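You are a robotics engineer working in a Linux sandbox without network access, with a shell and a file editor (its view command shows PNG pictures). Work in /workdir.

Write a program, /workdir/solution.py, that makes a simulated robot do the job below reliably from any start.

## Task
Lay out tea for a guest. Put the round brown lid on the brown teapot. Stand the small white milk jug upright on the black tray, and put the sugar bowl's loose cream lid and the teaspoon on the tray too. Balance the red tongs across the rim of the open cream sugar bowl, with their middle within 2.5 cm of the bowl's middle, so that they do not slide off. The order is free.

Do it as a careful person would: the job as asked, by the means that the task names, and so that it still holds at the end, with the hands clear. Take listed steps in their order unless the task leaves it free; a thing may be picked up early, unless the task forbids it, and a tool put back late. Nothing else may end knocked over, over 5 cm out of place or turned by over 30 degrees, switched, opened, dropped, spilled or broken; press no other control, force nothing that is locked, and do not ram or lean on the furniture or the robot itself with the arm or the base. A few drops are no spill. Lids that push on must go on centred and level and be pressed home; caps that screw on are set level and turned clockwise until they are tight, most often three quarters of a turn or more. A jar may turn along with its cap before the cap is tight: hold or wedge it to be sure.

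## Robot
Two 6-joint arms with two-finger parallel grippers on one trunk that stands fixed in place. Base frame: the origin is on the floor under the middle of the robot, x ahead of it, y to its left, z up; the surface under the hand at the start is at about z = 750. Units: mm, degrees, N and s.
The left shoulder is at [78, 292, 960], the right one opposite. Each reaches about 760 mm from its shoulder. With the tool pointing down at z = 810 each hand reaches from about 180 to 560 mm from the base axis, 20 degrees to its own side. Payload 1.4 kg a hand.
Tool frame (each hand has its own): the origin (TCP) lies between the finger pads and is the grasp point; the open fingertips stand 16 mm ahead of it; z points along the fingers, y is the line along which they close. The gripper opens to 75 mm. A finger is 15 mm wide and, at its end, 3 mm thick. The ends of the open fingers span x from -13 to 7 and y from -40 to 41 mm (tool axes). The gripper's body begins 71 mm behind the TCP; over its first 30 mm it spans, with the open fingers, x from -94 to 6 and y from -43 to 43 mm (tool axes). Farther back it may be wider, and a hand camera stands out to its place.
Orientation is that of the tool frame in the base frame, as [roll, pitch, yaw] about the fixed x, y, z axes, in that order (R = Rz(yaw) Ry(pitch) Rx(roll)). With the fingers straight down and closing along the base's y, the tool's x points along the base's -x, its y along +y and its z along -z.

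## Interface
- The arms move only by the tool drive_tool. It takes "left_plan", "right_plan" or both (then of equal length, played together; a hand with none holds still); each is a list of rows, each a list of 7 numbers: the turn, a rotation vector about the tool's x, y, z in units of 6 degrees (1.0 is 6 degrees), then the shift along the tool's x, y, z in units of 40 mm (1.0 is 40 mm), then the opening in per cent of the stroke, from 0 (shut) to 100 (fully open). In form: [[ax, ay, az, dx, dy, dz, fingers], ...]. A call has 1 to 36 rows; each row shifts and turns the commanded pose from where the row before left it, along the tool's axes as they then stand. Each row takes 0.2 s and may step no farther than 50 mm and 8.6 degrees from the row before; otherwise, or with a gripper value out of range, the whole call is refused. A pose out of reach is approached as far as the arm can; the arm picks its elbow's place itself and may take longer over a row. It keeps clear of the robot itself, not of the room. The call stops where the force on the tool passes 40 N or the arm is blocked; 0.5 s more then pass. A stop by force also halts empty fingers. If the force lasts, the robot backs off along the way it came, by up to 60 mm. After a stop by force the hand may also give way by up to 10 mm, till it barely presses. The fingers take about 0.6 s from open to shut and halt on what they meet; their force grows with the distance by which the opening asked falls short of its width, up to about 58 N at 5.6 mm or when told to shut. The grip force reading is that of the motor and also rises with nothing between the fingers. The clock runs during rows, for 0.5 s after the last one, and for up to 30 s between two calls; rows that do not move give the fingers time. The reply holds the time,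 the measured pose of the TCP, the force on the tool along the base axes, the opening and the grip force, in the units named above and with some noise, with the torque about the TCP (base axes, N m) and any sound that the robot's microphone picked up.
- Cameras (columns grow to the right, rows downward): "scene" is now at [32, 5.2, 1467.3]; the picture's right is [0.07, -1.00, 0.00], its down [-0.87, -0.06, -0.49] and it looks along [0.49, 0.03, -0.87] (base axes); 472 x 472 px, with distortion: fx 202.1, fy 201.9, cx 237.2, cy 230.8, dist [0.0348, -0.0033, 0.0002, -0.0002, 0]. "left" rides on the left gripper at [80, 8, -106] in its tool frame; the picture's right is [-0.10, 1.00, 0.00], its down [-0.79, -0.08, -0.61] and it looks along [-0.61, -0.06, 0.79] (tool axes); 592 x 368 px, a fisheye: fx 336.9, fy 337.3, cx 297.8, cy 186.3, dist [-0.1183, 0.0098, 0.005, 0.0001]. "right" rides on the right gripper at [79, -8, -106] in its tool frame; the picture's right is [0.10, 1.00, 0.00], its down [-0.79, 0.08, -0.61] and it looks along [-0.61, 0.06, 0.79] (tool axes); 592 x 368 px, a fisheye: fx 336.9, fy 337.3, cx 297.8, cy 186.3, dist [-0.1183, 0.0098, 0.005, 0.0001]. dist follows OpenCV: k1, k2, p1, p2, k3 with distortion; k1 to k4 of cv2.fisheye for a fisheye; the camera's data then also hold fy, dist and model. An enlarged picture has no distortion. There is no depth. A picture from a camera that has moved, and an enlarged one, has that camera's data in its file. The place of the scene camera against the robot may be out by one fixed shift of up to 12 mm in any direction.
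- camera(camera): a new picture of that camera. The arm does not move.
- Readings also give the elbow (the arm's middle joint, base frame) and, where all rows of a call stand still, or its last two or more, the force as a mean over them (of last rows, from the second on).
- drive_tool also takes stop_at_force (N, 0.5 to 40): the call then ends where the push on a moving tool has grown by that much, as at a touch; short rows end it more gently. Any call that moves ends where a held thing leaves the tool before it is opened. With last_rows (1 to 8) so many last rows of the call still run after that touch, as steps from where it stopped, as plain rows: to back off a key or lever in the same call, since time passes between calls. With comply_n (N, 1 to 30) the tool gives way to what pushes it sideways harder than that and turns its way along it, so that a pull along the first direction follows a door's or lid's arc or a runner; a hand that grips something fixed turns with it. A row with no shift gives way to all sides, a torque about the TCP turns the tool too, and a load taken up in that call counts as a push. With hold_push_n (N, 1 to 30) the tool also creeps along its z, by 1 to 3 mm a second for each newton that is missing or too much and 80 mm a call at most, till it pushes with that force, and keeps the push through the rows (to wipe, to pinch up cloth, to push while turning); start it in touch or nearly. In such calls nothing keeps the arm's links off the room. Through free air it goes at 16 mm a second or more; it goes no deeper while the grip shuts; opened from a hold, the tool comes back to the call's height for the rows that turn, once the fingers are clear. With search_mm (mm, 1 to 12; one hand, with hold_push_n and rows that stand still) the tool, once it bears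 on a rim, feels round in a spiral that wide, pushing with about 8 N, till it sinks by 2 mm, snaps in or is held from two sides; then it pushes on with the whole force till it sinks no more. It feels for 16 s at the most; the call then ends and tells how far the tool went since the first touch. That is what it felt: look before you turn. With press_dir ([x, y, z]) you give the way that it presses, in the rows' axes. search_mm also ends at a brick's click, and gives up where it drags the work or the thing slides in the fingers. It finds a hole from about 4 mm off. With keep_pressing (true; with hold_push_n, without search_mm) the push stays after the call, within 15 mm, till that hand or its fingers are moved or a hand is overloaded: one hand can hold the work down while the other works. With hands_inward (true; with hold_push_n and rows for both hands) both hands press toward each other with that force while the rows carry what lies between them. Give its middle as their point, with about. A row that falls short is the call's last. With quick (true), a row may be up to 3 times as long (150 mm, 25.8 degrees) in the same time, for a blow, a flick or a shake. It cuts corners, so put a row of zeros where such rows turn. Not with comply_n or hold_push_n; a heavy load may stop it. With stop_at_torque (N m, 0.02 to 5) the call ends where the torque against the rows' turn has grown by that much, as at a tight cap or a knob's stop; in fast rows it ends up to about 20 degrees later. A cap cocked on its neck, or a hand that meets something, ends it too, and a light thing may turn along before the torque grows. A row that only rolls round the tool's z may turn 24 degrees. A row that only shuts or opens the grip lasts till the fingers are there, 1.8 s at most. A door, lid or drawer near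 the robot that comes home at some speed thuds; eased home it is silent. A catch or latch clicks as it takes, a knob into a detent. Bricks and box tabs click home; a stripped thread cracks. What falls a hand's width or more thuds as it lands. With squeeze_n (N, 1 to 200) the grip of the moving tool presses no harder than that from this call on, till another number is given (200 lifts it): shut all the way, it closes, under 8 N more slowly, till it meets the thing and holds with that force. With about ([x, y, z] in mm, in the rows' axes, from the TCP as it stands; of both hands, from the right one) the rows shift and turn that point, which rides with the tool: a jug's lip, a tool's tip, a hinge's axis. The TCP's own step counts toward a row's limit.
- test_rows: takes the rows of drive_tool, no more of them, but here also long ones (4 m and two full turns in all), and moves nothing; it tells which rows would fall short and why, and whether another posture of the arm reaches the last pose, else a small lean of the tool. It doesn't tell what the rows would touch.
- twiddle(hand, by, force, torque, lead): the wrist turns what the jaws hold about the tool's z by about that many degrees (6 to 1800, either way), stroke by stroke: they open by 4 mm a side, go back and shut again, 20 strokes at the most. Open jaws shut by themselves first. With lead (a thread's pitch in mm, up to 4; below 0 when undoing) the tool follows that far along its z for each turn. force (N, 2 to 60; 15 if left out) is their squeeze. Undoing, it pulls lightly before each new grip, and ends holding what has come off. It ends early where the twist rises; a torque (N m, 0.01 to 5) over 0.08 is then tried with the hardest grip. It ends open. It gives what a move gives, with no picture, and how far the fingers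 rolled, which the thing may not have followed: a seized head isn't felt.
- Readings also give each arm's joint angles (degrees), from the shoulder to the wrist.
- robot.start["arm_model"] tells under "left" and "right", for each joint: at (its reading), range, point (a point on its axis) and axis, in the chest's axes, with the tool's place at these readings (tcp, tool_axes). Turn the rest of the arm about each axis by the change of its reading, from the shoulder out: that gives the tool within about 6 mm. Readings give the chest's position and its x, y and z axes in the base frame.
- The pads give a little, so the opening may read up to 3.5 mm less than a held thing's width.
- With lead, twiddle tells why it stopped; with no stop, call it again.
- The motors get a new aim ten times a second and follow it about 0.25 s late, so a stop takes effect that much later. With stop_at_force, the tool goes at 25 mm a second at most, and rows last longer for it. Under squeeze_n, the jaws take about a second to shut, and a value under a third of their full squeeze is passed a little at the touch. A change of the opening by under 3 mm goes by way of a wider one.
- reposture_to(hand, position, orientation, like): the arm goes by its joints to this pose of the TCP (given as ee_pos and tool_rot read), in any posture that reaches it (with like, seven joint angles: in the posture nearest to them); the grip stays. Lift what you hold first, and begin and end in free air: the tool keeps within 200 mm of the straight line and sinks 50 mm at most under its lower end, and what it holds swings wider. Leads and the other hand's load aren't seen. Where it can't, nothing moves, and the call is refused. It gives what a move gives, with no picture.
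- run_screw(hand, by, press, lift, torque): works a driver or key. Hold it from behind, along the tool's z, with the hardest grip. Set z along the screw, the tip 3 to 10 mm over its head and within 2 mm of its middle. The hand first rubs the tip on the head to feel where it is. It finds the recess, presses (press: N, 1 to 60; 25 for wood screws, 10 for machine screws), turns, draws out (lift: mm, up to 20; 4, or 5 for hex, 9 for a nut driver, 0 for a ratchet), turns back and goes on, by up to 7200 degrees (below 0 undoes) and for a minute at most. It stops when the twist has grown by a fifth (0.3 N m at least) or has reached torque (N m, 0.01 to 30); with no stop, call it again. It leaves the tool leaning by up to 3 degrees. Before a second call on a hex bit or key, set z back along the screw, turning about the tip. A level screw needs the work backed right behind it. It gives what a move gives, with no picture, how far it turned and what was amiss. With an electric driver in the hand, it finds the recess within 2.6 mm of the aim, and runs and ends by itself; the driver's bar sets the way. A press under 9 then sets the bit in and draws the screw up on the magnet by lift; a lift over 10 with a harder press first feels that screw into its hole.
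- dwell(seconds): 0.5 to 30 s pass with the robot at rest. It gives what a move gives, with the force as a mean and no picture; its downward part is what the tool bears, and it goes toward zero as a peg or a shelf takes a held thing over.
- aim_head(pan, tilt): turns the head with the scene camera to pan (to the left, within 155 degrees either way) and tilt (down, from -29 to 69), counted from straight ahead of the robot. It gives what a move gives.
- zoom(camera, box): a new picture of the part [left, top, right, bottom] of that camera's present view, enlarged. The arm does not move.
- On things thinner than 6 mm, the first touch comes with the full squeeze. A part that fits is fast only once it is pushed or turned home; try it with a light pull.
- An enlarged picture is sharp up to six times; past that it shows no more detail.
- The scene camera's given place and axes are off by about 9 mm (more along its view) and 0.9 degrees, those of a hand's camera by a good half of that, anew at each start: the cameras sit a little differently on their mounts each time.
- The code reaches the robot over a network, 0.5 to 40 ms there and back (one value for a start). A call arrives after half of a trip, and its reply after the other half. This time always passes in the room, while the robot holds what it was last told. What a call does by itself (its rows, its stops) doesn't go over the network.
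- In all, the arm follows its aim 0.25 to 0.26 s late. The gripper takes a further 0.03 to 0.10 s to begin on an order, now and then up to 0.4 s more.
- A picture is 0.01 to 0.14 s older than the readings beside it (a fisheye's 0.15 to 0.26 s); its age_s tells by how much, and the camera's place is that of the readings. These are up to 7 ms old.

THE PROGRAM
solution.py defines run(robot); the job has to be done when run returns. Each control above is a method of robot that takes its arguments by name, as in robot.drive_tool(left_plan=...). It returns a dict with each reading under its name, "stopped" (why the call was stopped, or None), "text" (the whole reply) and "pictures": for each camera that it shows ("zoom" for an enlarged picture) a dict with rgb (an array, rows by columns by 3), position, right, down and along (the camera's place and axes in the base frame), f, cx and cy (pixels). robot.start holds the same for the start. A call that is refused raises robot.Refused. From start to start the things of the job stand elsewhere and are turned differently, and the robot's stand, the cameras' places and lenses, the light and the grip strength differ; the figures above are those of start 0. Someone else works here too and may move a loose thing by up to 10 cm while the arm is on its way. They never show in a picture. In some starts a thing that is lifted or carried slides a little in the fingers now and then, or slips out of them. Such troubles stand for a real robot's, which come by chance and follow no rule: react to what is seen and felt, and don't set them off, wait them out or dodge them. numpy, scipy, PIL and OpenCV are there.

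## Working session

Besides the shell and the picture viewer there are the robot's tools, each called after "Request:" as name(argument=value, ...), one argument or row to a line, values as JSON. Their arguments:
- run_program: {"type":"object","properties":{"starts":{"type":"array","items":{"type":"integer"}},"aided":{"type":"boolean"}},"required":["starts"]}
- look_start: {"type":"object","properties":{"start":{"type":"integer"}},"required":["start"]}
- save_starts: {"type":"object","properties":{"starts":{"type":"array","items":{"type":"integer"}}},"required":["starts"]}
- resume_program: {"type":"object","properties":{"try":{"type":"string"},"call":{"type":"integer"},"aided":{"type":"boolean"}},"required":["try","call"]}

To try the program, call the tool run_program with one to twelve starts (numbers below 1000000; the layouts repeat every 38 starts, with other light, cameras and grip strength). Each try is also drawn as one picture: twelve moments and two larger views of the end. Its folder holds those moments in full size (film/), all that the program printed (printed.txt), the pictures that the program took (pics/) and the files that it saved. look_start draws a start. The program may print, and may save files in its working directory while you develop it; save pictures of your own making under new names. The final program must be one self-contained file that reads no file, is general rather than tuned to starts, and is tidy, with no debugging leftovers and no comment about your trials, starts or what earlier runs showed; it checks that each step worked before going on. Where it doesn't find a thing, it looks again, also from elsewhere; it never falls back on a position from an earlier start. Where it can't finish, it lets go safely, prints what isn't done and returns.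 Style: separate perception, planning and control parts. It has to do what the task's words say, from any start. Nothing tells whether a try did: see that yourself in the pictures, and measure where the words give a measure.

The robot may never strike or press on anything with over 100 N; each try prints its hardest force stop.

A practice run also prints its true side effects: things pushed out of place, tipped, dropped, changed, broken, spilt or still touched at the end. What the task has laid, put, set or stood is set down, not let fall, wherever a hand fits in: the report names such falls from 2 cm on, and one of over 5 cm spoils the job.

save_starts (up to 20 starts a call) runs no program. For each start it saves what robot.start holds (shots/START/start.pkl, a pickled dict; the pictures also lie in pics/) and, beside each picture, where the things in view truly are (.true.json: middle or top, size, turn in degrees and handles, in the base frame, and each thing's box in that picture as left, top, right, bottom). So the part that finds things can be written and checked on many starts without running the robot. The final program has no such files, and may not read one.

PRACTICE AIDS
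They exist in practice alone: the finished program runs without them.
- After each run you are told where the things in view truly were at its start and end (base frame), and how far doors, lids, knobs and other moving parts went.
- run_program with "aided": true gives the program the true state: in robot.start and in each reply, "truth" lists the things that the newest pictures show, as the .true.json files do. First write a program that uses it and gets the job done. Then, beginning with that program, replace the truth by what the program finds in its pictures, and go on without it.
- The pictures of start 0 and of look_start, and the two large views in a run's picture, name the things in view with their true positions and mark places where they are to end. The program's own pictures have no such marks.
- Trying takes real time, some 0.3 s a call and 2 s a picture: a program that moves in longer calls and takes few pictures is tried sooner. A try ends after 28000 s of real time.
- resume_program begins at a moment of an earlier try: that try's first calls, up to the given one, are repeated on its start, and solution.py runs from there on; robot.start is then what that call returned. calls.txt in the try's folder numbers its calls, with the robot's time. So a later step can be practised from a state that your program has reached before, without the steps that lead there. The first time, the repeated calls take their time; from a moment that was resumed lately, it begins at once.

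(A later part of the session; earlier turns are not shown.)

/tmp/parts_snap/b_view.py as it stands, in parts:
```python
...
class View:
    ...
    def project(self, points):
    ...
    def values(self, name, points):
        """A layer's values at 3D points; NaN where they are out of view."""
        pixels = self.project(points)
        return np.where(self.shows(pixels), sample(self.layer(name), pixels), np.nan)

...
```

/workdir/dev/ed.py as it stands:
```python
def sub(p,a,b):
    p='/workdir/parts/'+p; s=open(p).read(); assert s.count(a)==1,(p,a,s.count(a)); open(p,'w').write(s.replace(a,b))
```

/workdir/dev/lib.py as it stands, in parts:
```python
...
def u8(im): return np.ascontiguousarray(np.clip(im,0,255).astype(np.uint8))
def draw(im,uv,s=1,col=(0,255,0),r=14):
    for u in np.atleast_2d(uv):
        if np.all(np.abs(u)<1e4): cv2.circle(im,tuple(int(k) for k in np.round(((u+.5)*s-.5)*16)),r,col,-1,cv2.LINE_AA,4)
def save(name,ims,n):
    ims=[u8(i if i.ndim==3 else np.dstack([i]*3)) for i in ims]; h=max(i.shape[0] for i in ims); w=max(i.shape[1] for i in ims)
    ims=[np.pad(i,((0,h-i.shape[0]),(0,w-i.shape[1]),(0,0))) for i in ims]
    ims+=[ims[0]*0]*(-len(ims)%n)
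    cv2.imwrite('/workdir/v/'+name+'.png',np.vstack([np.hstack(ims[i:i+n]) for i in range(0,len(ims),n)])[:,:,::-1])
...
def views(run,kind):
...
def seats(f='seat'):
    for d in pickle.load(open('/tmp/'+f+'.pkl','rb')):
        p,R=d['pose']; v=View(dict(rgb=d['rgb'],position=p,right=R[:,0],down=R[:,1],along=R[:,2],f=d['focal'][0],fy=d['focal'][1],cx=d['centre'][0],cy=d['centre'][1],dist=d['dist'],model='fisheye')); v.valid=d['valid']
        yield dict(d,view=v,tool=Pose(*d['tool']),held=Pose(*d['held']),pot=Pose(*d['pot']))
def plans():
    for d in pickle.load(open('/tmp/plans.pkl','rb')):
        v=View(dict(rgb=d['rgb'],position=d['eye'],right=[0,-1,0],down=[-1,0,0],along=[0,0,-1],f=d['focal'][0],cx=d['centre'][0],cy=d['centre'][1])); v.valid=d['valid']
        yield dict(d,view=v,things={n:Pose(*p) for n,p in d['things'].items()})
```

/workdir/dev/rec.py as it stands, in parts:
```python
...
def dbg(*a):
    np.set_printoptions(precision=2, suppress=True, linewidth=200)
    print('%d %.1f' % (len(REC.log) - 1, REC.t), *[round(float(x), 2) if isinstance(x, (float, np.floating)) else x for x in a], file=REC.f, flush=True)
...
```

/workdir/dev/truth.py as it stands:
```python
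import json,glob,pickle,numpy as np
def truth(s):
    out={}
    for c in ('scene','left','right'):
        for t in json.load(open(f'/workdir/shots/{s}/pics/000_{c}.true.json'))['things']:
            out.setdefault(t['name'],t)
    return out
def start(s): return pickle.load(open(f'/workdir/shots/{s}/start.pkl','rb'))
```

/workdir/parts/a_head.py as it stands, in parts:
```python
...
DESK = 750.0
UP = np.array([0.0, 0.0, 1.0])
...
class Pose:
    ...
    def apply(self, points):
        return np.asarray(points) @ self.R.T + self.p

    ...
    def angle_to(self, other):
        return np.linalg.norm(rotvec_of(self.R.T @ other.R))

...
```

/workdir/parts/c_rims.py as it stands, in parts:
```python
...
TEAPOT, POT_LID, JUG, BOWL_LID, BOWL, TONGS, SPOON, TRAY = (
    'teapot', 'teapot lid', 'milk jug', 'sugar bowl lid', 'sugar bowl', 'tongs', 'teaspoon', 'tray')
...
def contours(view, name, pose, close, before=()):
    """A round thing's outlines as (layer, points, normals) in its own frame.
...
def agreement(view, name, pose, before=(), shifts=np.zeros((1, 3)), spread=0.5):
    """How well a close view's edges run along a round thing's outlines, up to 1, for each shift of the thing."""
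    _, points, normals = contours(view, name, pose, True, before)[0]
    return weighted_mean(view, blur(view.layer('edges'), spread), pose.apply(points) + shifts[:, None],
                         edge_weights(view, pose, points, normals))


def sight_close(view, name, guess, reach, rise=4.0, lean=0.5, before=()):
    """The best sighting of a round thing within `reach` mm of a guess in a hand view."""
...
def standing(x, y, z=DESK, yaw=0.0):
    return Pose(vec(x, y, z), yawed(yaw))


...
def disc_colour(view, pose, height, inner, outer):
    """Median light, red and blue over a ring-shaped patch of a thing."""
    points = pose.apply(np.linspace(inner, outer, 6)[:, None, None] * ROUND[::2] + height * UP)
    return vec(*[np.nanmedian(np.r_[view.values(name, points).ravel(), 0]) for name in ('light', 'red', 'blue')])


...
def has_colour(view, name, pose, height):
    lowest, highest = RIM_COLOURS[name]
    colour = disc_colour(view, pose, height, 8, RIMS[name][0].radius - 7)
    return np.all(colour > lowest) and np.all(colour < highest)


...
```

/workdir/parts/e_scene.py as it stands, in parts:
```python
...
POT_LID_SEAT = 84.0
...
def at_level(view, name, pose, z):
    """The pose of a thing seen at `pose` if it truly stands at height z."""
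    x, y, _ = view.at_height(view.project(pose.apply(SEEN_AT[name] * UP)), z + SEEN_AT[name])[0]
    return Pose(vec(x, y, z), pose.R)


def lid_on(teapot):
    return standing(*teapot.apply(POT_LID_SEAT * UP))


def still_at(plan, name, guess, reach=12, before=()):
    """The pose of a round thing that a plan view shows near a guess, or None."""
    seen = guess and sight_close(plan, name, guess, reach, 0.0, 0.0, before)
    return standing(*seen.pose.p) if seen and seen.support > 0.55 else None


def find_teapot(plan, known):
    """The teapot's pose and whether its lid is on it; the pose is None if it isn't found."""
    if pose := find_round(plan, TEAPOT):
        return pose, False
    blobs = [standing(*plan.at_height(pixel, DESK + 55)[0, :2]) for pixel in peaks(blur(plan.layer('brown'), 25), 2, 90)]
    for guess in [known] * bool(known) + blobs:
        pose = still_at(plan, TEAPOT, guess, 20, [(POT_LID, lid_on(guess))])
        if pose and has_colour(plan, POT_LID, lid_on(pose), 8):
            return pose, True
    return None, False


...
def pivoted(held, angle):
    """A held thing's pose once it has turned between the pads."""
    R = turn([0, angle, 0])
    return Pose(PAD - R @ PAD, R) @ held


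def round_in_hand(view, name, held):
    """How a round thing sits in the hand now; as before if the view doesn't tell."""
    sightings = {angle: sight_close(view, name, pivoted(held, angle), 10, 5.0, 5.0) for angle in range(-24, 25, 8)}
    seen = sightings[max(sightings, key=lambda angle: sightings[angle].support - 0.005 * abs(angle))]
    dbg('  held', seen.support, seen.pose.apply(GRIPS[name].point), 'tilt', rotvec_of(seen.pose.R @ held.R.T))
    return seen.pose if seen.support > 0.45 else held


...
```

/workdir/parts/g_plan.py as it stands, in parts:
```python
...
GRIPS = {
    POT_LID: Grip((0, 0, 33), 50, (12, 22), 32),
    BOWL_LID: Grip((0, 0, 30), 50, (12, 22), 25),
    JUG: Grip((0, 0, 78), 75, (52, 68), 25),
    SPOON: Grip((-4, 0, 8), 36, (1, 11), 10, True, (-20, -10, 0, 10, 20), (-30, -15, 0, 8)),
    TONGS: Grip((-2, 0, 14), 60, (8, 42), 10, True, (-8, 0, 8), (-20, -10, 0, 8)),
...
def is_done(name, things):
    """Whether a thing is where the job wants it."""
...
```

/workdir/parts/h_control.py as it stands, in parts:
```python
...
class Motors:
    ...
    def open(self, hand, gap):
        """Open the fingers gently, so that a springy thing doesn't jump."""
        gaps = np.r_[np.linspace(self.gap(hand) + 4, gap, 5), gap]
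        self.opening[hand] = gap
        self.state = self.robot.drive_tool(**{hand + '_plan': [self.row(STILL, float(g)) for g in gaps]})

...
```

```bash
cd /workdir && cat > dev/t56.py <<'EOF'
from lib import *
for o in seats('held'):
    if o['name']!=JUG: continue
    v=o['view']; h=o['pot']
    S={a:sight_close(v,JUG,pivoted(h,a),6,3.0,1.0) for a in range(-24,25,8)}
    tilt0=np.degrees(np.arccos((o['tool']@h).R[2,2]))
    print(o['run'],o['i'],'true',o['tilt'],'pred %.1f'%tilt0,'a0 %.2f'%agreement(v,JUG,h)[0],np.round([s.support for s in S.values()],2), np.round(S[0].pose.apply(GRIPS[JUG].point)-h.apply(GRIPS[JUG].point),1))
EOF
python3 dev/t56.py
```

```text
018_start15 333 true 1 pred 0.3 a0 0.29 [0.31 0.43 0.6  0.45 0.44 0.28 0.27] [-2.2 -1.  -5.7]
018_start15 336 true 8 pred 7.5 a0 0.35 [0.3  0.38 0.51 0.51 0.44 0.28 0.22] [-1.2 -2.  -4.2]
018_start15 397 true 1 pred 0.9 a0 0.67 [0.41 0.47 0.67 0.75 0.62 0.33 0.36] [ 1.2 -0.4 -0.8]
018_start15 400 true 5 pred 2.2 a0 0.29 [0.44 0.64 0.7  0.49 0.37 0.27 0.25] [-8.1 -0.9  3.5]
018_start19 326 true 2 pred 1.0 a0 0.51 [0.41 0.44 0.64 0.56 0.44 0.28 0.3 ] [-1.7  0.6  0.8]
018_start19 329 true 3 pred 2.7 a0 0.53 [0.42 0.54 0.69 0.56 0.42 0.37 0.4 ] [-1.8  0.3  0.6]
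018_start25 376 true 1 pred 1.3 a0 0.45 [0.31 0.36 0.53 0.59 0.52 0.39 0.22] [-1.9  1.1  2. ]
018_start25 379 true 3 pred 4.0 a0 0.67 [0.56 0.57 0.71 0.65 0.52 0.51 0.53] [-1.   0.7 -0.4]
018_start28 288 true 0 pred 0.2 a0 0.39 [0.31 0.35 0.36 0.47 0.23 0.26 0.22] [-1.1  0.6 -0.6]
018_start28 291 true 4 pred 4.4 a0 0.41 [0.35 0.47 0.48 0.62 0.29 0.43 0.37] [-2.9  1.2  0.4]
018_start5 321 true 1 pred 0.7 a0 0.41 [0.3  0.33 0.5  0.54 0.38 0.28 0.28] [-2.   0.1 -2.3]
018_start5 324 true 2 pred 2.5 a0 0.49 [0.31 0.29 0.54 0.59 0.37 0.33 0.28] [-1.6  0.2 -2.9]
018_start5 330 true 1 pred 1.0 a0 0.38 [0.32 0.3  0.49 0.49 0.36 0.27 0.3 ] [-2.6  0.5 -0.2]
018_start5 387 true 0 pred 0.6 a0 0.35 [0.25 0.3  0.52 0.54 0.45 0.32 0.26] [-1.8 -0.3 -1.6]
018_start5 390 true 3 pred 3.6 a0 0.49 [0.33 0.38 0.59 0.57 0.41 0.29 0.27] [-0.9  0.1 -2.4]
018_start6 373 true 2 pred 0.2 a0 0.24 [0.35 0.37 0.49 0.65 0.42 0.19 0.15] [-2.2  5.2  0.5]
018_start6 376 true 2 pred 1.3 a0 0.31 [0.35 0.43 0.61 0.72 0.47 0.27 0.26] [-0.4  5.2 -3.5]
018_start7 263 true 1 pred 0.9 a0 0.62 [0.35 0.42 0.58 0.7  0.56 0.49 0.35] [-0.6  0.8 -0. ]
018_start7 266 true 3 pred 3.7 a0 0.71 [0.43 0.48 0.63 0.69 0.48 0.5  0.34] [ 0.3 -0.3  0.3]
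018_start8 308 true 5 pred 0.7 a0 0.14 [0.27 0.34 0.56 0.43 0.33 0.21 0.28] [-4.9  1.3  0.3]
018_start8 311 true 7 pred 2.6 a0 -0.00 [0.26 0.43 0.48 0.3  0.22 0.21 0.23] [-5.4  0.9 -0.7]
020_start0 221 true 1 pred 0.3 a0 0.63 [0.36 0.41 0.62 0.61 0.53 0.31 0.28] [-1.9 -0.1  2. ]
020_start0 224 true 4 pred 3.0 a0 0.75 [0.48 0.56 0.69 0.76 0.59 0.49 0.49] [ 1.4  0.2 -3.3]
020_start10 300 true 1 pred 0.7 a0 0.29 [0.26 0.36 0.53 0.61 0.44 0.24 0.21] [-2.7  0.2 -2.3]
020_start10 303 true 2 pred 2.5 a0 0.34 [0.4  0.48 0.65 0.69 0.5  0.25 0.24] [-1.8 -0.6 -6. ]
020_start11 313 true 1 pred 1.1 a0 0.42 [0.36 0.44 0.62 0.59 0.49 0.31 0.22] [-4.4  1.3  2.8]
020_start11 316 true 3 pred 2.3 a0 0.44 [0.52 0.59 0.78 0.63 0.42 0.43 0.27] [-4.7  1.7  1.6]
020_start12 197 true 0 pred 0.6 a0 0.45 [0.32 0.41 0.62 0.59 0.53 0.36 0.27] [-0.8  0.8  1.2]
020_start12 200 true 3 pred 2.9 a0 0.60 [0.4  0.47 0.62 0.68 0.43 0.36 0.33] [ 0.3  1.1 -0.1]
020_start13 560 true 1 pred 0.8 a0 0.57 [0.26 0.45 0.54 0.58 0.61 0.39 0.27] [-0.   0.3  0.1]
020_start13 607 true 1 pred 0.3 a0 0.55 [0.31 0.5  0.55 0.61 0.55 0.44 0.27] [-1.7  1.1 -2.1]
020_start13 610 true 3 pred 3.2 a0 0.54 [0.27 0.35 0.45 0.57 0.56 0.45 0.26] [-0.5  0.8 -3.3]
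020_start3 529 true 1 pred 0.8 a0 0.21 [0.37 0.42 0.44 0.52 0.43 0.42 0.4 ] [ 6.8 -0.4  4.1]
020_start3 532 true 7 pred 7.6 a0 0.28 [0.39 0.4  0.36 0.53 0.5  0.47 0.38] [ 8.6 -0.5  1.9]
020_start31 369 true 1 pred 1.0 a0 0.30 [0.32 0.42 0.49 0.61 0.43 0.34 0.27] [-2.9  0.3 -2.9]
020_start31 372 true 2 pred 2.1 a0 0.34 [0.33 0.39 0.5  0.69 0.4  0.37 0.33] [-0.6 -0.  -4.7]
020_start33 237 true 1 pred 1.1 a0 0.12 [0.18 0.31 0.28 0.5  0.47 0.51 0.31] [ 5.9 -0.9  5.8]
020_start33 240 true 4 pred 4.0 a0 0.34 [0.45 0.47 0.54 0.62 0.58 0.54 0.45] [ 7.5 -0.8  3.5]
020_start34 269 true 1 pred 0.4 a0 0.37 [0.34 0.43 0.58 0.6  0.43 0.39 0.26] [-3.4  0.5  1.7]
020_start34 272 true 3 pred 3.5 a0 0.46 [0.4  0.45 0.64 0.66 0.5  0.43 0.3 ] [-2.4  0.9 -2.5]
020_start36 338 true 0 pred 0.6 a0 0.41 [0.4  0.45 0.63 0.43 0.45 0.39 0.28] [-0.6 -0.1 -2.6]
020_start36 341 true 11 pred 10.4 a0 0.43 [0.3  0.4  0.51 0.52 0.39 0.26 0.3 ] [-2.  -0.7 -3.1]
021_start14 397 true 1 pred 1.0 a0 0.11 [0.34 0.49 0.49 0.6  0.38 0.29 0.18] [-5.2  1.4 -3. ]
021_start14 443 true 1 pred 0.4 a0 0.59 [0.34 0.46 0.55 0.7  0.66 0.36 0.29] [-0.5  0.2 -0.9]
021_start14 446 true 2 pred 2.2 a0 0.70 [0.35 0.56 0.63 0.8  0.71 0.58 0.34] [ 0.4  0.  -2.4]
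021_start16 294 true 2 pred 0.6 a0 0.36 [0.42 0.49 0.58 0.41 0.43 0.43 0.32] [ 0.6  2.  -4. ]
021_start16 297 true 3 pred 10.5 a0 0.52 [0.4  0.49 0.74 0.65 0.34 0.34 0.28] [ 2.7  0.2 -4.8]
021_start18 268 true 0 pred 0.5 a0 0.37 [0.28 0.39 0.48 0.58 0.62 0.55 0.41] [ 4.2 -3.  -7.9]
021_start18 271 true 7 pred 5.5 a0 0.34 [0.33 0.41 0.5  0.63 0.57 0.46 0.37] [ 1.6 -1.2 -5. ]
021_start20 281 true 1 pred 0.0 a0 0.57 [0.32 0.51 0.55 0.72 0.7  0.43 0.39] [-1.2  0.7 -0.3]
021_start20 284 true 5 pred 4.7 a0 0.59 [0.29 0.38 0.49 0.62 0.54 0.4  0.22] [-0.4  0.4 -3.6]
021_start21 292 true 1 pred 0.2 a0 0.47 [0.3  0.41 0.58 0.53 0.56 0.33 0.23] [-1.3  0.4 -1.8]
021_start21 295 true 5 pred 5.0 a0 0.59 [0.41 0.5  0.68 0.66 0.58 0.41 0.31] [-1.2  0.3 -2.5]
021_start21 298 true 3 pred 2.5 a0 0.67 [0.38 0.48 0.67 0.67 0.58 0.43 0.38] [-0.8  1.  -2.4]
021_start22 268 true 1 pred 0.8 a0 0.49 [0.32 0.4  0.54 0.6  0.53 0.27 0.22] [-0.8 -0.5 -2.5]
021_start22 271 true 3 pred 2.4 a0 0.62 [0.38 0.45 0.67 0.71 0.56 0.33 0.32] [ 0.3  0.1 -3.6]
021_start23 295 true 0 pred 0.3 a0 0.45 [0.36 0.42 0.56 0.57 0.49 0.35 0.22] [-1.6  0.6 -1.8]
021_start23 298 true 8 pred 8.5 a0 0.57 [0.4  0.52 0.67 0.63 0.6  0.47 0.32] [-0.6  0.5 -3. ]
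021_start24 290 true 1 pred 0.5 a0 0.30 [0.34 0.38 0.64 0.56 0.43 0.29 0.15] [-4.3  0.5  0.8]
021_start24 293 true 6 pred 7.1 a0 0.34 [0.46 0.54 0.68 0.65 0.51 0.37 0.28] [-2.   0.7 -4. ]
021_start26 266 true 0 pred 0.3 a0 0.39 [0.31 0.54 0.68 0.63 0.46 0.32 0.3 ] [-0.3 -0.6 -4.4]
021_start26 269 true 9 pred 9.4 a0 0.46 [0.27 0.44 0.65 0.53 0.5  0.28 0.28] [ 0.5 -0.6 -4.2]
021_start27 284 true 1 pred 0.6 a0 0.56 [0.32 0.53 0.52 0.64 0.58 0.45 0.25] [-1.   0.9 -0.3]
021_start27 287 true 4 pred 4.2 a0 0.61 [0.32 0.52 0.6  0.78 0.65 0.52 0.35] [-0.4  0.3 -2.2]
021_start29 293 true 3 pred 0.3 a0 0.43 [0.31 0.46 0.63 0.47 0.5  0.34 0.39] [-2.1  0.5  2.4]
021_start29 296 true 6 pred 9.2 a0 0.57 [0.42 0.58 0.74 0.55 0.59 0.48 0.41] [ 0.5  0.4 -2.5]
021_start41 319 true 0 pred 0.3 a0 0.57 [0.38 0.45 0.63 0.65 0.55 0.32 0.31] [-0.   0.8  0.7]
021_start41 322 true 5 pred 4.0 a0 0.64 [0.4  0.55 0.7  0.76 0.68 0.41 0.45] [ 3.9  0.4 -2.3]
022_start30 297 true 0 pred 0.6 a0 0.35 [0.36 0.43 0.6  0.61 0.29 0.48 0.42] [-2.1  0.4  0.3]
022_start30 300 true 5 pred 6.3 a0 0.46 [0.47 0.53 0.69 0.68 0.49 0.39 0.35] [-3.   0.3 -2.7]
022_start32 384 true 3 pred 0.5 a0 0.26 [0.3  0.37 0.44 0.29 0.26 0.29 0.38] [ 2.3 -4.4  0.1]
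022_start32 387 true 3 pred 1.7 a0 0.17 [0.27 0.26 0.48 0.26 0.21 0.21 0.3 ] [ 6.3 -0.5  2. ]
022_start32 540 true 1 pred 0.5 a0 0.47 [0.4  0.47 0.57 0.64 0.26 0.2  0.17] [-0.4 -0.8 -2.9]
022_start32 547 true 3 pred 1.4 a0 0.40 [0.42 0.45 0.74 0.54 0.3  0.23 0.16] [-5.5  0.1  1.5]
022_start35 352 true 5 pred 0.7 a0 0.21 [0.33 0.48 0.58 0.42 0.31 0.27 0.34] [-4.8  0.4 -1.6]
022_start35 355 true 11 pred 5.3 a0 0.23 [0.33 0.37 0.51 0.32 0.29 0.13 0.16] [ 4.9 -0.3 -1.3]
022_start35 377 true 3 pred 4.2 a0 0.30 [0.25 0.25 0.36 0.42 0.51 0.58 0.42] [ 5.2 -0.6 -3.4]
022_start35 439 true 0 pred 0.4 a0 0.03 [0.21 0.31 0.41 0.49 0.5  0.42 0.42] [-3.7 -0.4 -4.4]
022_start35 442 true 4 pred 4.1 a0 0.11 [0.27 0.28 0.39 0.53 0.43 0.51 0.32] [-4.1  0.7 -1. ]
022_start37 341 true 0 pred 0.1 a0 0.60 [0.33 0.39 0.54 0.54 0.48 0.37 0.22] [-0.8  0.5  1.3]
022_start37 344 true 2 pred 2.0 a0 0.66 [0.4  0.42 0.57 0.61 0.52 0.36 0.3 ] [-0.5 -0.5  1.1]
022_start52 300 true 0 pred 1.1 a0 0.21 [0.32 0.5  0.57 0.67 0.38 0.5  0.32] [-4.4  1.2 -0.8]
022_start52 303 true 2 pred 3.4 a0 0.17 [0.3  0.5  0.55 0.65 0.38 0.42 0.31] [-5.  -0.5 -0.9]
022_start55 330 true 1 pred 0.7 a0 0.59 [0.28 0.36 0.54 0.64 0.59 0.36 0.27] [-1.3  0.5  1.8]
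022_start55 333 true 2 pred 3.0 a0 0.64 [0.48 0.48 0.8  0.64 0.72 0.55 0.42] [ 0.7 -0.1 -2.2]
```

```bash
cd /workdir && cat dev/ed.py && python3 - <<'EOF'
import sys; sys.path.insert(0,'dev')
from ed import sub
sub('e_scene','''    """How a round thing sits in the hand now; as before if the view doesn't tell."""
    sightings = {angle: sight_close(view, name, pivoted(held, angle), 10, 5.0, 5.0) for angle in range(-24, 25, 8)}
    seen = sightings[max(sightings, key=lambda angle: sightings[angle].support - 0.005 * abs(angle))]
''','''    """How a round thing sits in the hand now; as before if the view doesn't tell.

    The jug's rim shows nearly edge on and says little about its tilt, so it takes more to believe that it has turned.
    """
    reach, rise, lean, caution = (6, 3.0, 1.5, 0.018) if name == JUG else (10, 5.0, 5.0, 0.005)
    sightings = {angle: sight_close(view, name, pivoted(held, angle), reach, rise, lean) for angle in range(-24, 25, 8)}
    seen = sightings[max(sightings, key=lambda angle: sightings[angle].support - caution * abs(angle))]
''')
EOF
cat > dev/t57.py <<'EOF'
from lib import *
R=[]; prev=None
for o in seats('held'):
    if o['name']!=JUG: continue
    v=o['view']; h=o['pot']
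    if prev is None or not np.allclose(prev[0].p,h.p): prev=[h,h]
    p=round_in_hand(v,JUG,prev[1]); prev[1]=p
    g=p.apply(GRIPS[JUG].point)-h.apply(GRIPS[JUG].point)
    tilt=np.degrees(np.arccos((o['tool']@p).R[2,2])); dz=(o['tool']@p).p-(o['tool']@h).p; R.append((*g,*dz,tilt-(o['tilt'] or 0),p.angle_to(h)))
    if np.linalg.norm(g)>7 or abs(R[-1][-2])>4 or R[-1][-1]>5: print(o['run'],o['i'],np.round(R[-1],1),o['tilt'])
R=np.array(R); print(len(R),np.percentile(R,[0,5,50,95,100],axis=0))
EOF
python3 dev/t57.py
```

```text
def sub(p,a,b):
    p='/workdir/parts/'+p; s=open(p).read(); assert s.count(a)==1,(p,a,s.count(a)); open(p,'w').write(s.replace(a,b))
018_start15 333 [ 1.8 -2.7 -6.4  3.8 -1.3  3.5  6.6  7.8] 1
018_start15 336 [-1.4 -3.8 -3.8  9.  -0.1  3.3 -3.6  8.7] 8
018_start15 400 [ 1.9  0.3 -2.6  9.3 -4.2  2.5  2.6  9.5] 5
018_start19 326 [ 5.1 -0.6 -3.9  3.8  0.4  2.5  4.3  7.3] 2
018_start19 329 [ 4.4  1.2 -3.1  2.8 -2.2  1.9  4.   6.5] 3
018_start28 288 [-8.2  4.3  6.5 -0.  12.3  1.3  0.9  0.7] 0
018_start8 308 [ 1.   0.4 -1.9  7.9 -2.7  1.6  2.2  7.6] 5
018_start8 311 [ 0.5  0.8 -3.2  9.   3.   2.8 -1.   8.5] 7
020_start11 316 [ 0.2  2.   0.3  6.3  6.4 -0.2  1.5  6.7] 3
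020_start13 560 [  2.1   0.8   5.5 -10.6   2.1  -4.4   9.1   9.4] 1
020_start3 529 [11.3 -0.4  2.5 -0.6  0.6 -6.5  4.8  6.5] 1
020_start3 532 [14.2 -0.2  1.4 -6.6 -0.6 -6.1 -3.9  5. ] 7
020_start33 237 [ 7.2 -0.1  7.1 -0.6 -1.7 -9.9  0.8  1.2] 1
020_start33 240 [ 9.7 -0.6  2.7 -5.5 -2.1 -7.4 -1.4  2.2] 4
020_start36 338 [-2.  -0.2 -1.7  6.7  6.1  3.3  7.4  6.9] 0
020_start36 341 [-7.6 -1.2  1.8 13.9  1.6  3.1 -5.8  5.6] 11
021_start16 294 [-0.5  0.4 -6.1  4.7 -0.2  4.5  4.3  6.9] 2
021_start16 297 [ 5.3  0.1 -5.7  2.9  0.6 -0.9 -0.4  7.9] 3
021_start18 268 [-10.1  -0.1  -0.6  -1.8  -3.7   7.2   9.3   8.9] 0
021_start18 271 [-10.6  -0.6  -0.   -3.8   1.4   6.7  -3.6   8.9] 7
021_start21 292 [-9.1 -0.1  4.4 -1.1  1.1  0.7  7.2  8.1] 1
021_start23 295 [ 4.  -0.7 -3.9  4.3  0.1  2.4  7.2  7. ] 0
021_start23 298 [ 4.3  0.4 -4.4  3.5 -0.7  2.2 -5.8  6.6] 8
021_start24 290 [ 1.   0.6 -1.8  5.4  0.8  1.5  3.8  5.3] 1
021_start24 293 [ 2.3  0.6 -5.8  4.1 -0.7  4.2 -4.7  6. ] 6
021_start26 266 [ 2.1 -0.6 -5.   3.   1.   2.1  6.4  6.1] 0
021_start26 269 [ 3.3 -2.3 -6.8  1.7  1.8  2.2 -5.6  7.1] 9
021_start29 293 [ 2.5  0.9 -1.6  6.6  0.2  0.4  3.8  7.1] 3
021_start29 296 [ 4.1  0.6 -3.6  2.9 -1.   0.5 -3.   6.2] 6
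022_start30 297 [ 0.4  0.7 -0.9  6.1  0.6  0.9  4.6  5.2] 0
022_start30 300 [ 2.1  0.8 -5.4  3.7 -2.2  4.  -4.3  5.9] 5
022_start32 387 [ 6.8  0.   3.7  4.4 -0.3 -5.4  2.4  6.9] 3
022_start32 547 [-4.5  0.4 -1.1 14.5 -1.4  2.2  3.3  7.6] 3
022_start35 352 [-9.5 -2.  -7.7 -2.  -6.1 12.2  3.6  7.9] 5
022_start35 355 [-16.2  -5.4 -18.4  -7.2   0.1  24.1 -10.    6.3] 11
022_start35 377 [-16.2  -5.4 -18.4  -2.4  -6.3  24.2  -0.8   6.3] 3
022_start55 333 [ 4.7  0.4 -4.   2.   0.8  0.8  0.9  5.9] 2
85 [[-16.22  -5.43 -18.36 -10.58  -6.34  -9.89  -9.95   0.  ]
 [ -9.45  -2.21  -6.56  -3.6   -3.29  -5.17  -4.64   0.46]
 [ -0.53   0.3   -1.91   1.9    0.03   2.07  -0.1    2.27]
 [  6.53   1.67   3.48   8.75   2.95   6.61   7.06   8.68]
 [ 14.25   5.35   7.06  14.54  12.29  24.23   9.29   9.48]]Traceback (most recent call last):
  File "<stdin>", line 3, in <module>
  File "/workdir/dev/ed.py", line 2, in sub
    p='/workdir/parts/'+p; s=open(p).read(); assert s.count(a)==1,(p,a,s.count(a)); open(p,'w').write(s.replace(a,b))
                             ~~~~^^^
FileNotFoundError: [Errno 2] No such file or directory: '/workdir/parts/e_scene'
```

```bash
cd /workdir && python3 - <<'EOF'
import sys; sys.path.insert(0,'dev')
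from ed import sub
sub('e_scene.py','''    """How a round thing sits in the hand now; as before if the view doesn't tell."""
    sightings = {angle: sight_close(view, name, pivoted(held, angle), 10, 5.0, 5.0) for angle in range(-24, 25, 8)}
    seen = sightings[max(sightings, key=lambda angle: sightings[angle].support - 0.005 * abs(angle))]
''','''    """How a round thing sits in the hand now; as before if the view doesn't tell.

    The jug's rim shows nearly edge on and says little about its tilt, so it takes more to believe that it has turned.
    """
    reach, rise, lean, caution = (6, 2.0, 0.5, 0.02) if name == JUG else (10, 5.0, 5.0, 0.005)
    sightings = {angle: sight_close(view, name, pivoted(held, angle), reach, rise, lean) for angle in range(-24, 25, 8)}
    seen = sightings[max(sightings, key=lambda angle: sightings[angle].support - caution * abs(angle))]
''')
EOF
python3 dev/t57.py
```

```text
018_start15 336 [-0.8 -1.5 -5.2  1.7 -1.8  3.9 -4.2  3.7] 8
018_start15 400 [ 1.9  0.4 -2.4  9.6 -4.3  2.3  2.7  9.6] 5
018_start8 308 [ 0.   0.   0.   0.   0.   0.  -4.3  0. ] 5
018_start8 311 [ 0.4  0.7 -2.8  9.1  3.1  2.5 -1.2  8.4] 7
020_start3 529 [ 6.8 -0.4  3.9 -6.6 -1.2 -6.3  1.2  1.5] 1
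020_start3 532 [10.  -0.3  3.7 -9.9 -0.1 -6.3  1.7  1.2] 7
020_start33 240 [ 7.5 -0.9  3.3 -7.4 -1.4 -6.5  1.6  2.1] 4
020_start36 338 [-0.  -0.1 -4.9  4.9  5.4  3.8  8.9  8.3] 0
020_start36 341 [ 3.7 -1.2 -7.5  1.   0.6  1.7 -7.   6.8] 11
021_start18 271 [ 3.1 -2.6 -6.  -5.8 -3.   2.7 -0.7  1.2] 7
021_start29 293 [ 3.9  0.5 -2.3  6.3  0.8  0.4  4.7  8. ] 3
021_start29 296 [ 5.6  0.4 -4.   4.1 -1.2  0.2 -4.9  8.2] 6
022_start32 387 [ 7.2  0.1  2.6  3.9  0.2 -4.4  2.7  7.1] 3
022_start35 352 [ 1.3  0.2 -3.7  4.1  6.9  3.2  2.4  8. ] 5
022_start35 355 [ 2.   0.2 -4.8  5.3 -2.6  4.4  1.8  7.6] 11
022_start35 377 [ 3.3 -1.9 -6.  -7.6 -5.4  2.9 -1.2  2.6] 3
85 [[-6.22 -2.62 -7.55 -9.92 -5.41 -6.51 -7.    0.  ]
 [-4.56 -1.11 -5.81 -5.22 -2.69 -2.02 -3.12  0.05]
 [-1.04  0.24 -1.52  1.12  0.21  2.09 -0.01  1.23]
 [ 5.32  1.02  2.49  5.21  3.11  4.39  2.73  8.04]
 [10.03  5.17  3.87  9.56  6.91  6.34  8.86  9.58]]
```

```bash
cd /workdir && python3 - <<'EOF'
import glob,re,ast
names={'teapot','teapot lid','milk jug','sugar bowl lid','sugar bowl','tongs','teaspoon','tray'}
for f in sorted(glob.glob('runs/02[01]_*/printed.txt')):
    out=[];last=''
    for l in open(f):
        if 'MOVE' in l: last=l.split('MOVE')[1][:16]
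        if 'survey' in l:
            miss=[n for n in names if "'"+n+"'" not in l]
            if miss: out.append((last,miss))
    if out: print(f[5:18],out)
EOF
cat dev/rec.py; sed -n 150,340p parts/g_plan.py
```

```text
import pickle, time, traceback
class Rec:
    def __init__(s, robot):
        s._r = robot; s.start = robot.start; s.Refused = robot.Refused; s.log = [('start', s._clean(robot.start))]; s.f = open('dbg.txt', 'w'); s.t = 0; s.last = {}; s.potyaw = 0
    def _clean(s, r):
        d = {k: v for k, v in r.items() if k != 'pictures'}; d['pictures'] = {k: dict(v) for k, v in r.get('pictures', {}).items()}; return d
    def tr(s, d):
        T = {t['name']: t for t in d.get('truth') or [] if 'centre' in t and 'yaw' in t}
        for n, t in T.items():
            if n not in SHAPES: continue
            now = np.r_[t['centre'], t.get('tilt') or 0]
            if n in s.last and np.abs(now - s.last[n]).max() > (0.5 if n == 'teapot lid' else 1.5):
                extra = now[:3] - vec(*s.last['teapot'][:2], 0) - 2.8 * heading(s.potyaw) if n == 'teapot lid' and 'teapot' in s.last and now[2] > 830 else ''
                print('%d        TRUE' % len(s.log), n, now, t['yaw'], extra, file=s.f, flush=True)
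            if n not in s.last or np.abs(now - s.last[n]).max() > (0.5 if n == 'teapot lid' else 1.5): s.last[n] = now
            if n == 'teapot': s.potyaw = t['yaw']
    def __getattr__(s, name):
        def call(**kw):
            r = getattr(s._r, name)(**kw); d = s._clean(r); d['args'] = kw; s.tr(d); s.log.append((name, d)); s.t = r.get('time_s', s.t); return r
        return call
REC = None
def dbg(*a):
    np.set_printoptions(precision=2, suppress=True, linewidth=200)
    print('%d %.1f' % (len(REC.log) - 1, REC.t), *[round(float(x), 2) if isinstance(x, (float, np.floating)) else x for x in a], file=REC.f, flush=True)
_run = run
OUT = []; _J = []; _pp = lambda p: (p.p, p.R)
_init, _look, _desk = Job.__init__, Cameras.look, Cameras.desk
def _init2(j, r): _init(j, r); _J.append(j)
def _things(): return {n: _pp(p) for n, p in _J[-1].things.items()} if _J else {}
def _look2(c, arm):
    v = _look(c, arm); OUT.append(dict(i=len(REC.log) - 1, kind='hand', hand=arm.hand, pose=_pp(v.pose), tool=_pp(arm.where()), mount=_pp(arm.model.mount), gap=c.motors.gap(arm.hand), things=_things(), truth=REC.log[-1][1].get('truth'), load=arm.load, held=arm.held and _pp(arm.held))); return v
def _desk2(c):
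    i = len(REC.log); v = _desk(c); OUT.append(dict(i=i, kind='plan', head=c.head.copy(), things=_things(), truth=REC.log[i][1].get('truth'))); return v
Job.__init__, Cameras.look, Cameras.desk = _init2, _look2, _desk2
def run(robot):
    global REC
    REC = Rec(robot)
    try: _run(REC)
    except Exception:
        dbg(traceback.format_exc()); print('CRASH', traceback.format_exc()[-300:])
    finally:
        pickle.dump(REC.log, open('log.pkl', 'wb')); pickle.dump(OUT, open('views.pkl', 'wb'))
        costs += hand_costs(name, p, R, support, things)
        if name == JUG:
            costs += crowding(clearance(placed(hand_points(grip.held[1]), p, R), solids_of(JUG, pose, slice(3, 5))) + 2) / 2
        found += [(costs[i], hand, Pose(p[i], R[i])) for i in np.flatnonzero(np.isfinite(costs))]
    return sorted(found, key=lambda item: item[0])


def gripped(name, tool, pose):
    """Where a thing sits in the tool's axes once the fingers have centred it and turned a long one along them."""
    if GRIPS[name].across:
        pad, spin = tool.apply(PAD), yawed(wrap(2 * (bearing(tool.R[:, 1]) - 90 - bearing(pose.R[:, 0]))) / 2)
        pose = Pose(pad + spin @ (pose.p - pad), spin @ pose.R)
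    held = tool.inverse() @ pose
    return held.shifted(vec(0, -held.apply(GRIPS[name].point)[1], 0))


def moved_along(grasp, name, old, new):
    """The same grasp for a thing that is at `new` instead of `old`."""
    point, spin = GRIPS[name].point, yawed(bearing(new.R[:, 0]) - bearing(old.R[:, 0]))
    return Pose(new.apply(point) + spin @ (grasp.p - old.apply(point)), spin @ grasp.R)


@dataclass
class Seats:
    """Places where a point of a thing may be set down, and what each costs."""
    places: np.ndarray
    costs: np.ndarray
    point: np.ndarray = field(default_factory=lambda: np.zeros(3))


GOALS = {POT_LID: TEAPOT, BOWL_LID: TRAY, SPOON: TRAY, JUG: TRAY, TONGS: BOWL}
TRAY_PLACES = {JUG: vec(25, -90, 0), BOWL_LID: vec(-30, 110, 0), SPOON: vec(0, 15, 0)}
HANDY_PLACE = vec(420, 0, DESK)


def final_seats(name, things):
    goal = things[GOALS[name]]
    if name == POT_LID:
        return Seats(lid_on(goal).p[None], np.zeros(1))
    if name == TONGS:
        return Seats(goal.p[None] + TONGS_SEAT * UP, np.zeros(1), TONGS_MIDDLE)
    places = goal.apply(block(np.arange(-120, 121, 20), np.arange(-72, 73, 18), [TRAY_FLOOR - DESK]))
    return Seats(places, (span(places - goal.p - TRAY_PLACES[name]) / 90) ** 2)


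def handy_seats(bare):
    """Places on the bare desk, best where both hands reach with ease."""
    return Seats(bare, (span(bare - HANDY_PLACE) / 70) ** 2)


def placings(name, hand, held, seats, things):
    """Ways to set down a thing that sits at `held` in the tool's axes, as (cost, its pose), cheapest first."""
    places, upright = seats.places, held.R.T
    swings = np.arange(-90, 91, 10.0 if len(places) == 1 else 22.5)
    yaws = bearing(places - SHOULDERS[hand])[:, None] + swings - bearing(upright[:, 1]) + 90
    R = Rotation.from_euler('z', yaws.reshape(-1, 1), degrees=True).as_matrix() @ upright
    p = np.repeat(places, len(swings), 0) - R @ held.apply(seats.point)
    costs = np.repeat(seats.costs, len(swings)) + reach_costs(hand, p, R)
    order = np.argsort(costs)[:min(250, np.isfinite(costs).sum())]
    p, R, costs = p[order], R[order], costs[order]
    costs += hand_costs(name, p, R, support_of(name, places[0, 2]), things, held.apply(underside(name)))
    return [(costs[i], Pose(p[i], R[i]) @ held) for i in np.argsort(costs) if np.isfinite(costs[i])]


def sweep(hand, start, goal, bulge, count):
    """Poses from start to goal round the shoulder, bulging outward by so many mm; the wrist stays unwound."""
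    ends = []
    for pose in (start, goal):
        arm, yaw = pose.p - SHOULDERS[hand], bearing(pose.R[:, 1]) - 90
        ends.append(np.r_[bearing(arm), span(arm), pose.p[2], wrap(yaw - bearing(arm))])
    share = np.linspace(0, 1, count)
    angle, radius, z, yaw = (ends[0] + share[:, None] * (ends[1] - ends[0])).T
    p = level(SHOULDERS[hand]) + (radius + bulge * np.sin(np.pi * share))[:, None] * heading(angle) + z[:, None] * UP
    first, last = (yawed(-end[0] - end[3]) @ pose.R for end, pose in zip(ends, (start, goal)))
    tilts = Rotation.from_rotvec(share[:, None] * rotvec_of(last @ first.T), degrees=True).as_matrix() @ first
    return p, Rotation.from_euler('z', (angle + yaw)[:, None], degrees=True).as_matrix() @ tilts


def route(hand, start, goal, body, solids, margin):
    """The lowest way between two poses that keeps `margin` above everything: (cost, poses), or None."""
    best = None
    for bulge in (0, -50, 50, -110, -180):
        p, R = sweep(hand, start, goal, bulge, 25)
        beside, above = beside_and_above(placed(body, p, R), solids)
        leeway = np.minimum(span(p - start.p), span(p - goal.p))[:, None, None] / 2 + 4
        lift = np.where(beside < np.minimum(margin, leeway), margin - above, 0).max((1, 2)).clip(0)
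        run = np.r_[0, np.cumsum(span(np.diff(p, axis=0)) + 2)]
        lift = (lift - np.maximum(np.abs(run - run[:, None]) - 15, 0)).max(1)
        p = p + lift[:, None] * UP
        cost = (run[-1] + np.trapezoid(lift, run) / 15) / 250
        new = slice(int(lift[0] < 10), None)
        if np.isfinite(strain(hand, p[new], R[new], 1.0)).all() and (best is None or cost < best[0]):
            best = cost, [Pose(*pose) for pose in zip(p, R)] + [goal]
    return best


@dataclass
class Move:
    """Take a thing with one hand at `grasp` and set it down on one of the seats."""
    cost: float
    name: str
    hand: str
    grasp: Pose
    seats: Seats
    goal: Pose
    final: bool = True


LIFT = 28.0


def plan_carry(name, hand, start, held, seats, things):
    """The cheapest way to bring a held thing over a seat: (cost, the thing's pose there, tool poses), or None."""
    body = np.r_[hand_points(GRIPS[name].held[1]), held.apply(underside(name))]
    for cost, goal in placings(name, hand, held, seats, things)[:4]:
        if way := route(hand, start, (goal @ held.inverse()).shifted(LIFT * UP), body, obstacles(things, name), 20):
            return cost + way[0], goal, way[1]
    return None


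def plan_move(name, seats, things, failed):
    """The cheapest move of a thing to one of the seats, or None; grasps like those of failed moves cost more."""
    def with_failures(cost, hand, grasp):
        return cost + 3 * sum(move.name == name and move.grasp.angle_to(grasp) < 12 for move in failed), hand, grasp

    best, tried = None, set()
    for cost, hand, grasp in sorted((with_failures(*item) for item in grasps(name, things)), key=lambda item: item[0]):
        held = gripped(name, grasp, things[name])
        kind = (hand, round(grasp.R[2, 2], 2)) + (() if name in LIDS else (round(held.R[1, 0] * 2), held.R[0, 0] > 0))
        if best and cost + 1.5 > best.cost:
            break
        if kind not in tried and (carry := plan_carry(name, hand, grasp.shifted(LIFT * UP), held, seats, things)):
            if not best or cost + carry[0] < best.cost:
                best = Move(cost + carry[0], name, hand, grasp, seats, carry[1])
        tried.add(kind)
    return best


def choose_move(todo, things, bare, failed):
    """The first easy move, or else the easiest; a thing that can't well go straight to its goal is first put handy."""
    moves = []
    for name in todo:
        if move := plan_move(name, final_seats(name, things), things, failed):
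            moves.append(move)
            if move.cost < 9:
                return move
    for name in todo:
        if move := len(bare) and plan_move(name, handy_seats(bare), things, failed):
            if then := plan_move(name, final_seats(name, things), {**things, name: move.goal}, failed):
                moves.append(replace(move, cost=max(move.cost, then.cost) + 3, final=False))
    return min(moves, key=lambda move: move.cost, default=None)


def is_done(name, things):
    """Whether a thing is where the job wants it."""
    if name not in things or GOALS[name] not in things:
        return False
    pose, goal = things[name], things[GOALS[name]]
    if GOALS[name] == TRAY:
        return on_tray(goal, pose.apply(underside(name) * (0.8 if name == SPOON else 0.6)))
    middle = pose.apply(TONGS_MIDDLE) if name == TONGS else pose.p
    return bool(support_of(name, pose.p[2])) and span(middle - goal.p) < 16


def first_look_pose(name, hand, grasp, things):
    """A pose over a grasp from which to check the thing; a little farther back where there is room, to see more."""
    over = grasp.shifted((HOVER + 10 * (name == JUG)) * UP)
    back = over.shifted(-30 * ramp(grasp.R[2, 0], -0.3, -0.6) * unit(level(grasp.R[:, 2])))
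    room = clearance(back.apply(hand_points(GRIPS[name].gap)), obstacles(things)) > 22
    return back if room and np.isfinite(strain(hand, back.p, back.R)) else over


def look_pose(hand, mount, style, things):
    """The pose of a style (pitch, swing, height) from which a hand's camera has most rims in clear view."""
    pitch, swing, z = style
    rims = np.array([rim_centre(name, pose) for name, pose in things.items()])
    best = None
    for angle in np.arange(-45, 56, 5.0) * (1 if hand == 'right' else -1):
        for radius in range(300, 561, 20):
            pose = Pose(level(SHOULDERS[hand]) + radius * heading(angle) + z * UP, pointing(angle + swing, pitch))
            seen = (pose @ mount).local(rims)
            distance = np.linalg.norm(seen, axis=1)
            u, v = np.degrees(np.arctan2(seen[:, :2].T, seen[:, 2]))
            clear = np.maximum(ramp(v, 2, -6), ramp(np.abs(u), 14, 6) * ramp(v, 20, 12))
            score = (clear * ramp(v, -32, -22) * ramp(np.abs(u), 52, 40) * ramp(distance, 600, 300)).sum()
            score -= 0.2 * strain(hand, pose.p, pose.R)
            if best is None or score > best[0]:
                best = score, pose
    return best[1]
```

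```bash
cd /workdir && python3 - <<'EOF'
import glob,re,ast
names={'teapot','teapot lid','milk jug','sugar bowl lid','sugar bowl','tongs','teaspoon','tray'}
for f in sorted(glob.glob('runs/02[01]_*/dbg.txt')):
    out=[];last=''
    for l in open(f):
        if 'MOVE' in l: last=l.split('MOVE')[1][:16]
        if 'survey' in l:
            miss=[n for n in names if "'"+n+"'" not in l]
            if miss: out.append((l.split()[0],last,miss))
    if out: print(f[5:18],out)
EOF
cat dev/sum.py
```

```text
020_start10/d [('50', '', ['sugar bowl lid'])]
020_start33/d [('290', ' sugar bowl lid ', ['teapot', 'teapot lid'])]
021_start14/d [('153', ' sugar bowl lid ', ['teapot', 'teaspoon', 'teapot lid']), ('176', ' sugar bowl lid ', ['teapot', 'teaspoon', 'teapot lid']), ('200', ' sugar bowl lid ', ['teapot', 'teaspoon', 'teapot lid']), ('223', ' sugar bowl lid ', ['teaspoon']), ('250', ' sugar bowl lid ', ['teapot', 'teaspoon', 'teapot lid']), ('274', ' sugar bowl lid ', ['teaspoon']), ('297', ' sugar bowl lid ', ['teapot', 'teaspoon', 'teapot lid']), ('367', ' teaspoon left 2', ['teapot', 'teapot lid']), ('414', ' milk jug right ', ['teapot', 'teapot lid']), ('477', ' milk jug right ', ['teapot', 'teapot lid']), ('540', ' tongs left 2.46', ['teapot', 'teapot lid'])]
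021_start18/d [('108', ' teapot lid left', ['teapot', 'teapot lid']), ('237', ' teaspoon right ', ['teapot', 'teapot lid']), ('302', ' milk jug right ', ['teapot', 'teapot lid']), ('365', ' tongs left 2.63', ['teapot', 'teapot lid'])]
"""one line per run: final truth checks"""
import sys,glob,pickle,numpy as np,re
for d in sorted(glob.glob('/workdir/runs/%s_*'%sys.argv[1])):
    t=open(d+'/dbg.txt').read()
    f=lambda pat:' '.join(re.findall(pat,t))
    print(d[14:],'| lid',f(r'lid above (\S+)'),'| touch',f(r'touch (\S+)'),'| check',f(r'check lid (\S+ \S+)'),'| minloc',min(re.findall(r'locate [a-z ]+ ([\d.]+)',t) or ['']),'| spoon',f(r'  spoon (\S+)'),'|',f(r'(?m)^(\d+) \S+ (?:SETBACK|      stop)'))
```

```bash
cd /workdir && cat > dev/t58.py <<'EOF'
from lib import *
ims=[]
for run in sys.argv[1:]:
  for o in views(run,'plan'):
    k=o['things'].get(TEAPOT)
    if k is None or not is_done(POT_LID,o['things']): continue
    v=o['view']; seen=sight_close(v,TEAPOT,k,20,0.0,0.0,[(POT_LID,lid_on(k))]); lid=sight_close(v,POT_LID,lid_on(k),12,0.0,0.0)
    print(run,o['i'],round(seen.support,2),seen.pose.p-k.p,disc_colour(v,lid_on(seen.pose),8,8,27),'lid',round(lid.support,2),lid.pose.p-lid_on(k).p)
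    im=u8((v.rgb/255)**.7*255); draw(im,v.project(seen.pose.apply(contours(v,TEAPOT,seen.pose,True,[(POT_LID,lid_on(k))])[0][1]))[::2],r=10)
    c=v.project(k.apply(50*UP)).astype(int); ims.append(cv2.resize(np.pad(im,((120,120),(120,120),(0,0)))[c[1]:c[1]+240,c[0]:c[0]+240],None,fx=1.3,fy=1.3))
save('a',ims[::2][:8],4)
EOF
python3 dev/t58.py 021_start18 021_start14 020_start33
```

```text
021_start18 100 0.55 [ 1.83 -8.81 -0.  ] [-0.68  0.32 -0.62] lid 0.77 [ 4.98 -2.16 -0.  ]
021_start18 165 0.6 [-1.46 -8.21  0.  ] [-0.68  0.32 -0.59] lid 0.77 [ 4.97 -2.26 -0.  ]
021_start18 229 0.54 [5.16 5.01 0.  ] [-0.7   0.33 -0.64] lid 0.76 [ 6.36  5.93 -0.  ]
021_start18 294 0.55 [5.1  4.76 0.  ] [-0.71  0.33 -0.64] lid 0.76 [ 6.29  5.95 -0.  ]
021_start18 357 0.55 [5.05 4.93 0.  ] [-0.71  0.33 -0.65] lid 0.76 [ 6.2   6.11 -0.  ]
021_start14 104 0.63 [-6.48 -5.51 -0.  ] [-0.73  0.3  -0.57] lid 0.69 [-0.76 -0.94 -0.  ]
021_start14 145 0.5 [ 3.48  4.94 -0.  ] [-0.74  0.31 -0.63] lid 0.68 [ 5.87  4.32 -0.  ]
021_start14 168 0.51 [3.39 4.83 0.  ] [-0.74  0.31 -0.62] lid 0.72 [ 5.98  4.19 -0.  ]
021_start14 192 0.54 [ 3.32  5.03 -0.  ] [-0.75  0.31 -0.64] lid 0.71 [ 5.73  4.24 -0.  ]
021_start14 215 0.55 [3.12 4.68 0.  ] [-0.74  0.31 -0.62] lid 0.7 [ 5.65  4.58 -0.  ]
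021_start14 242 0.53 [ 0.11 -0.   -0.  ] [-0.74  0.31 -0.62] lid 0.71 [ 2.75 -0.28 -0.  ]
021_start14 266 0.56 [-4.32 -7.3  -0.  ] [-0.72  0.3  -0.58] lid 0.71 [ 2.65 -0.39 -0.  ]
021_start14 289 0.53 [ 4.61  7.64 -0.  ] [-0.75  0.31 -0.63] lid 0.7 [ 6.89  7.1  -0.  ]
021_start14 359 0.5 [ 4.25  7.2  -0.  ] [-0.74  0.31 -0.63] lid 0.69 [ 6.87  7.02 -0.  ]
021_start14 406 0.5 [ 4.5   7.48 -0.  ] [-0.74  0.31 -0.63] lid 0.71 [ 7.01  7.03 -0.  ]
021_start14 469 0.51 [ 3.93  7.05 -0.  ] [-0.75  0.31 -0.62] lid 0.7 [ 6.78  7.25 -0.  ]
021_start14 532 0.53 [ 4.46  7.32 -0.  ] [-0.76  0.31 -0.63] lid 0.7 [ 6.92  6.95 -0.  ]
020_start33 134 0.65 [-6.4  -5.57 -0.  ] [-0.86  0.31 -0.61] lid 0.66 [-1.18 -4.54 -0.  ]
020_start33 199 0.55 [6.17 2.4  0.  ] [-0.89  0.32 -0.65] lid 0.66 [ 5.17  1.22 -0.  ]
020_start33 262 0.63 [-5.91 -1.86 -0.  ] [-0.88  0.31 -0.62] lid 0.67 [-1.05 -1.46 -0.  ]
020_start33 282 0.55 [6.09 1.98 0.  ] [-0.9   0.32 -0.66] lid 0.66 [ 5.    0.42 -0.  ]
020_start33 343 0.55 [6.09 1.95 0.  ] [-0.9   0.32 -0.66] lid 0.66 [ 4.99  0.47 -0.  ]
020_start33 402 0.63 [-5.83 -1.95 -0.  ] [-0.89  0.3  -0.62] lid 0.66 [-0.99 -1.62 -0.  ]
```

```bash
cd /workdir && python3 - <<'EOF'
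import sys; sys.path.insert(0,'dev')
from ed import sub
sub('e_scene.py','''        pose = still_at(plan, TEAPOT, guess, 20, [(POT_LID, lid_on(guess))])
        if pose and has_colour(plan, POT_LID, lid_on(pose), 8):
            return pose, True
''','''        pose = still_at(plan, POT_LID, lid_on(guess), 20) or still_at(plan, TEAPOT, guess, 20, [(POT_LID, lid_on(guess))])
        if pose and has_colour(plan, POT_LID, lid_on(teapot := standing(*pose.p[:2])), 8):
            return teapot, True
''')
EOF
cat > dev/t59.py <<'EOF'
from lib import *
A=[];B=[]
for k,o in enumerate(plans()):
    T=o['things']; v=o['view']
    if POT_LID not in T or TEAPOT not in T: continue
    if is_done(POT_LID,T):
        if k%3: continue
        s=sight_close(v,POT_LID,lid_on(T[TEAPOT]),20,0.0,0.0); A.append(s.support)
    else:
        g=at_level(v,POT_LID,T[POT_LID],DESK+POT_LID_SEAT); B.append(sight_close(v,POT_LID,g,20,0.0,0.0).support)
print(len(A),np.percentile(A,[0,5,25,50,100]),len(B),np.percentile(B,[0,50,95,100]))
EOF
python3 dev/t59.py
```

```text
11 [0.68 0.68 0.73 0.74 0.77] 1 [0.46 0.46 0.46 0.46]
```

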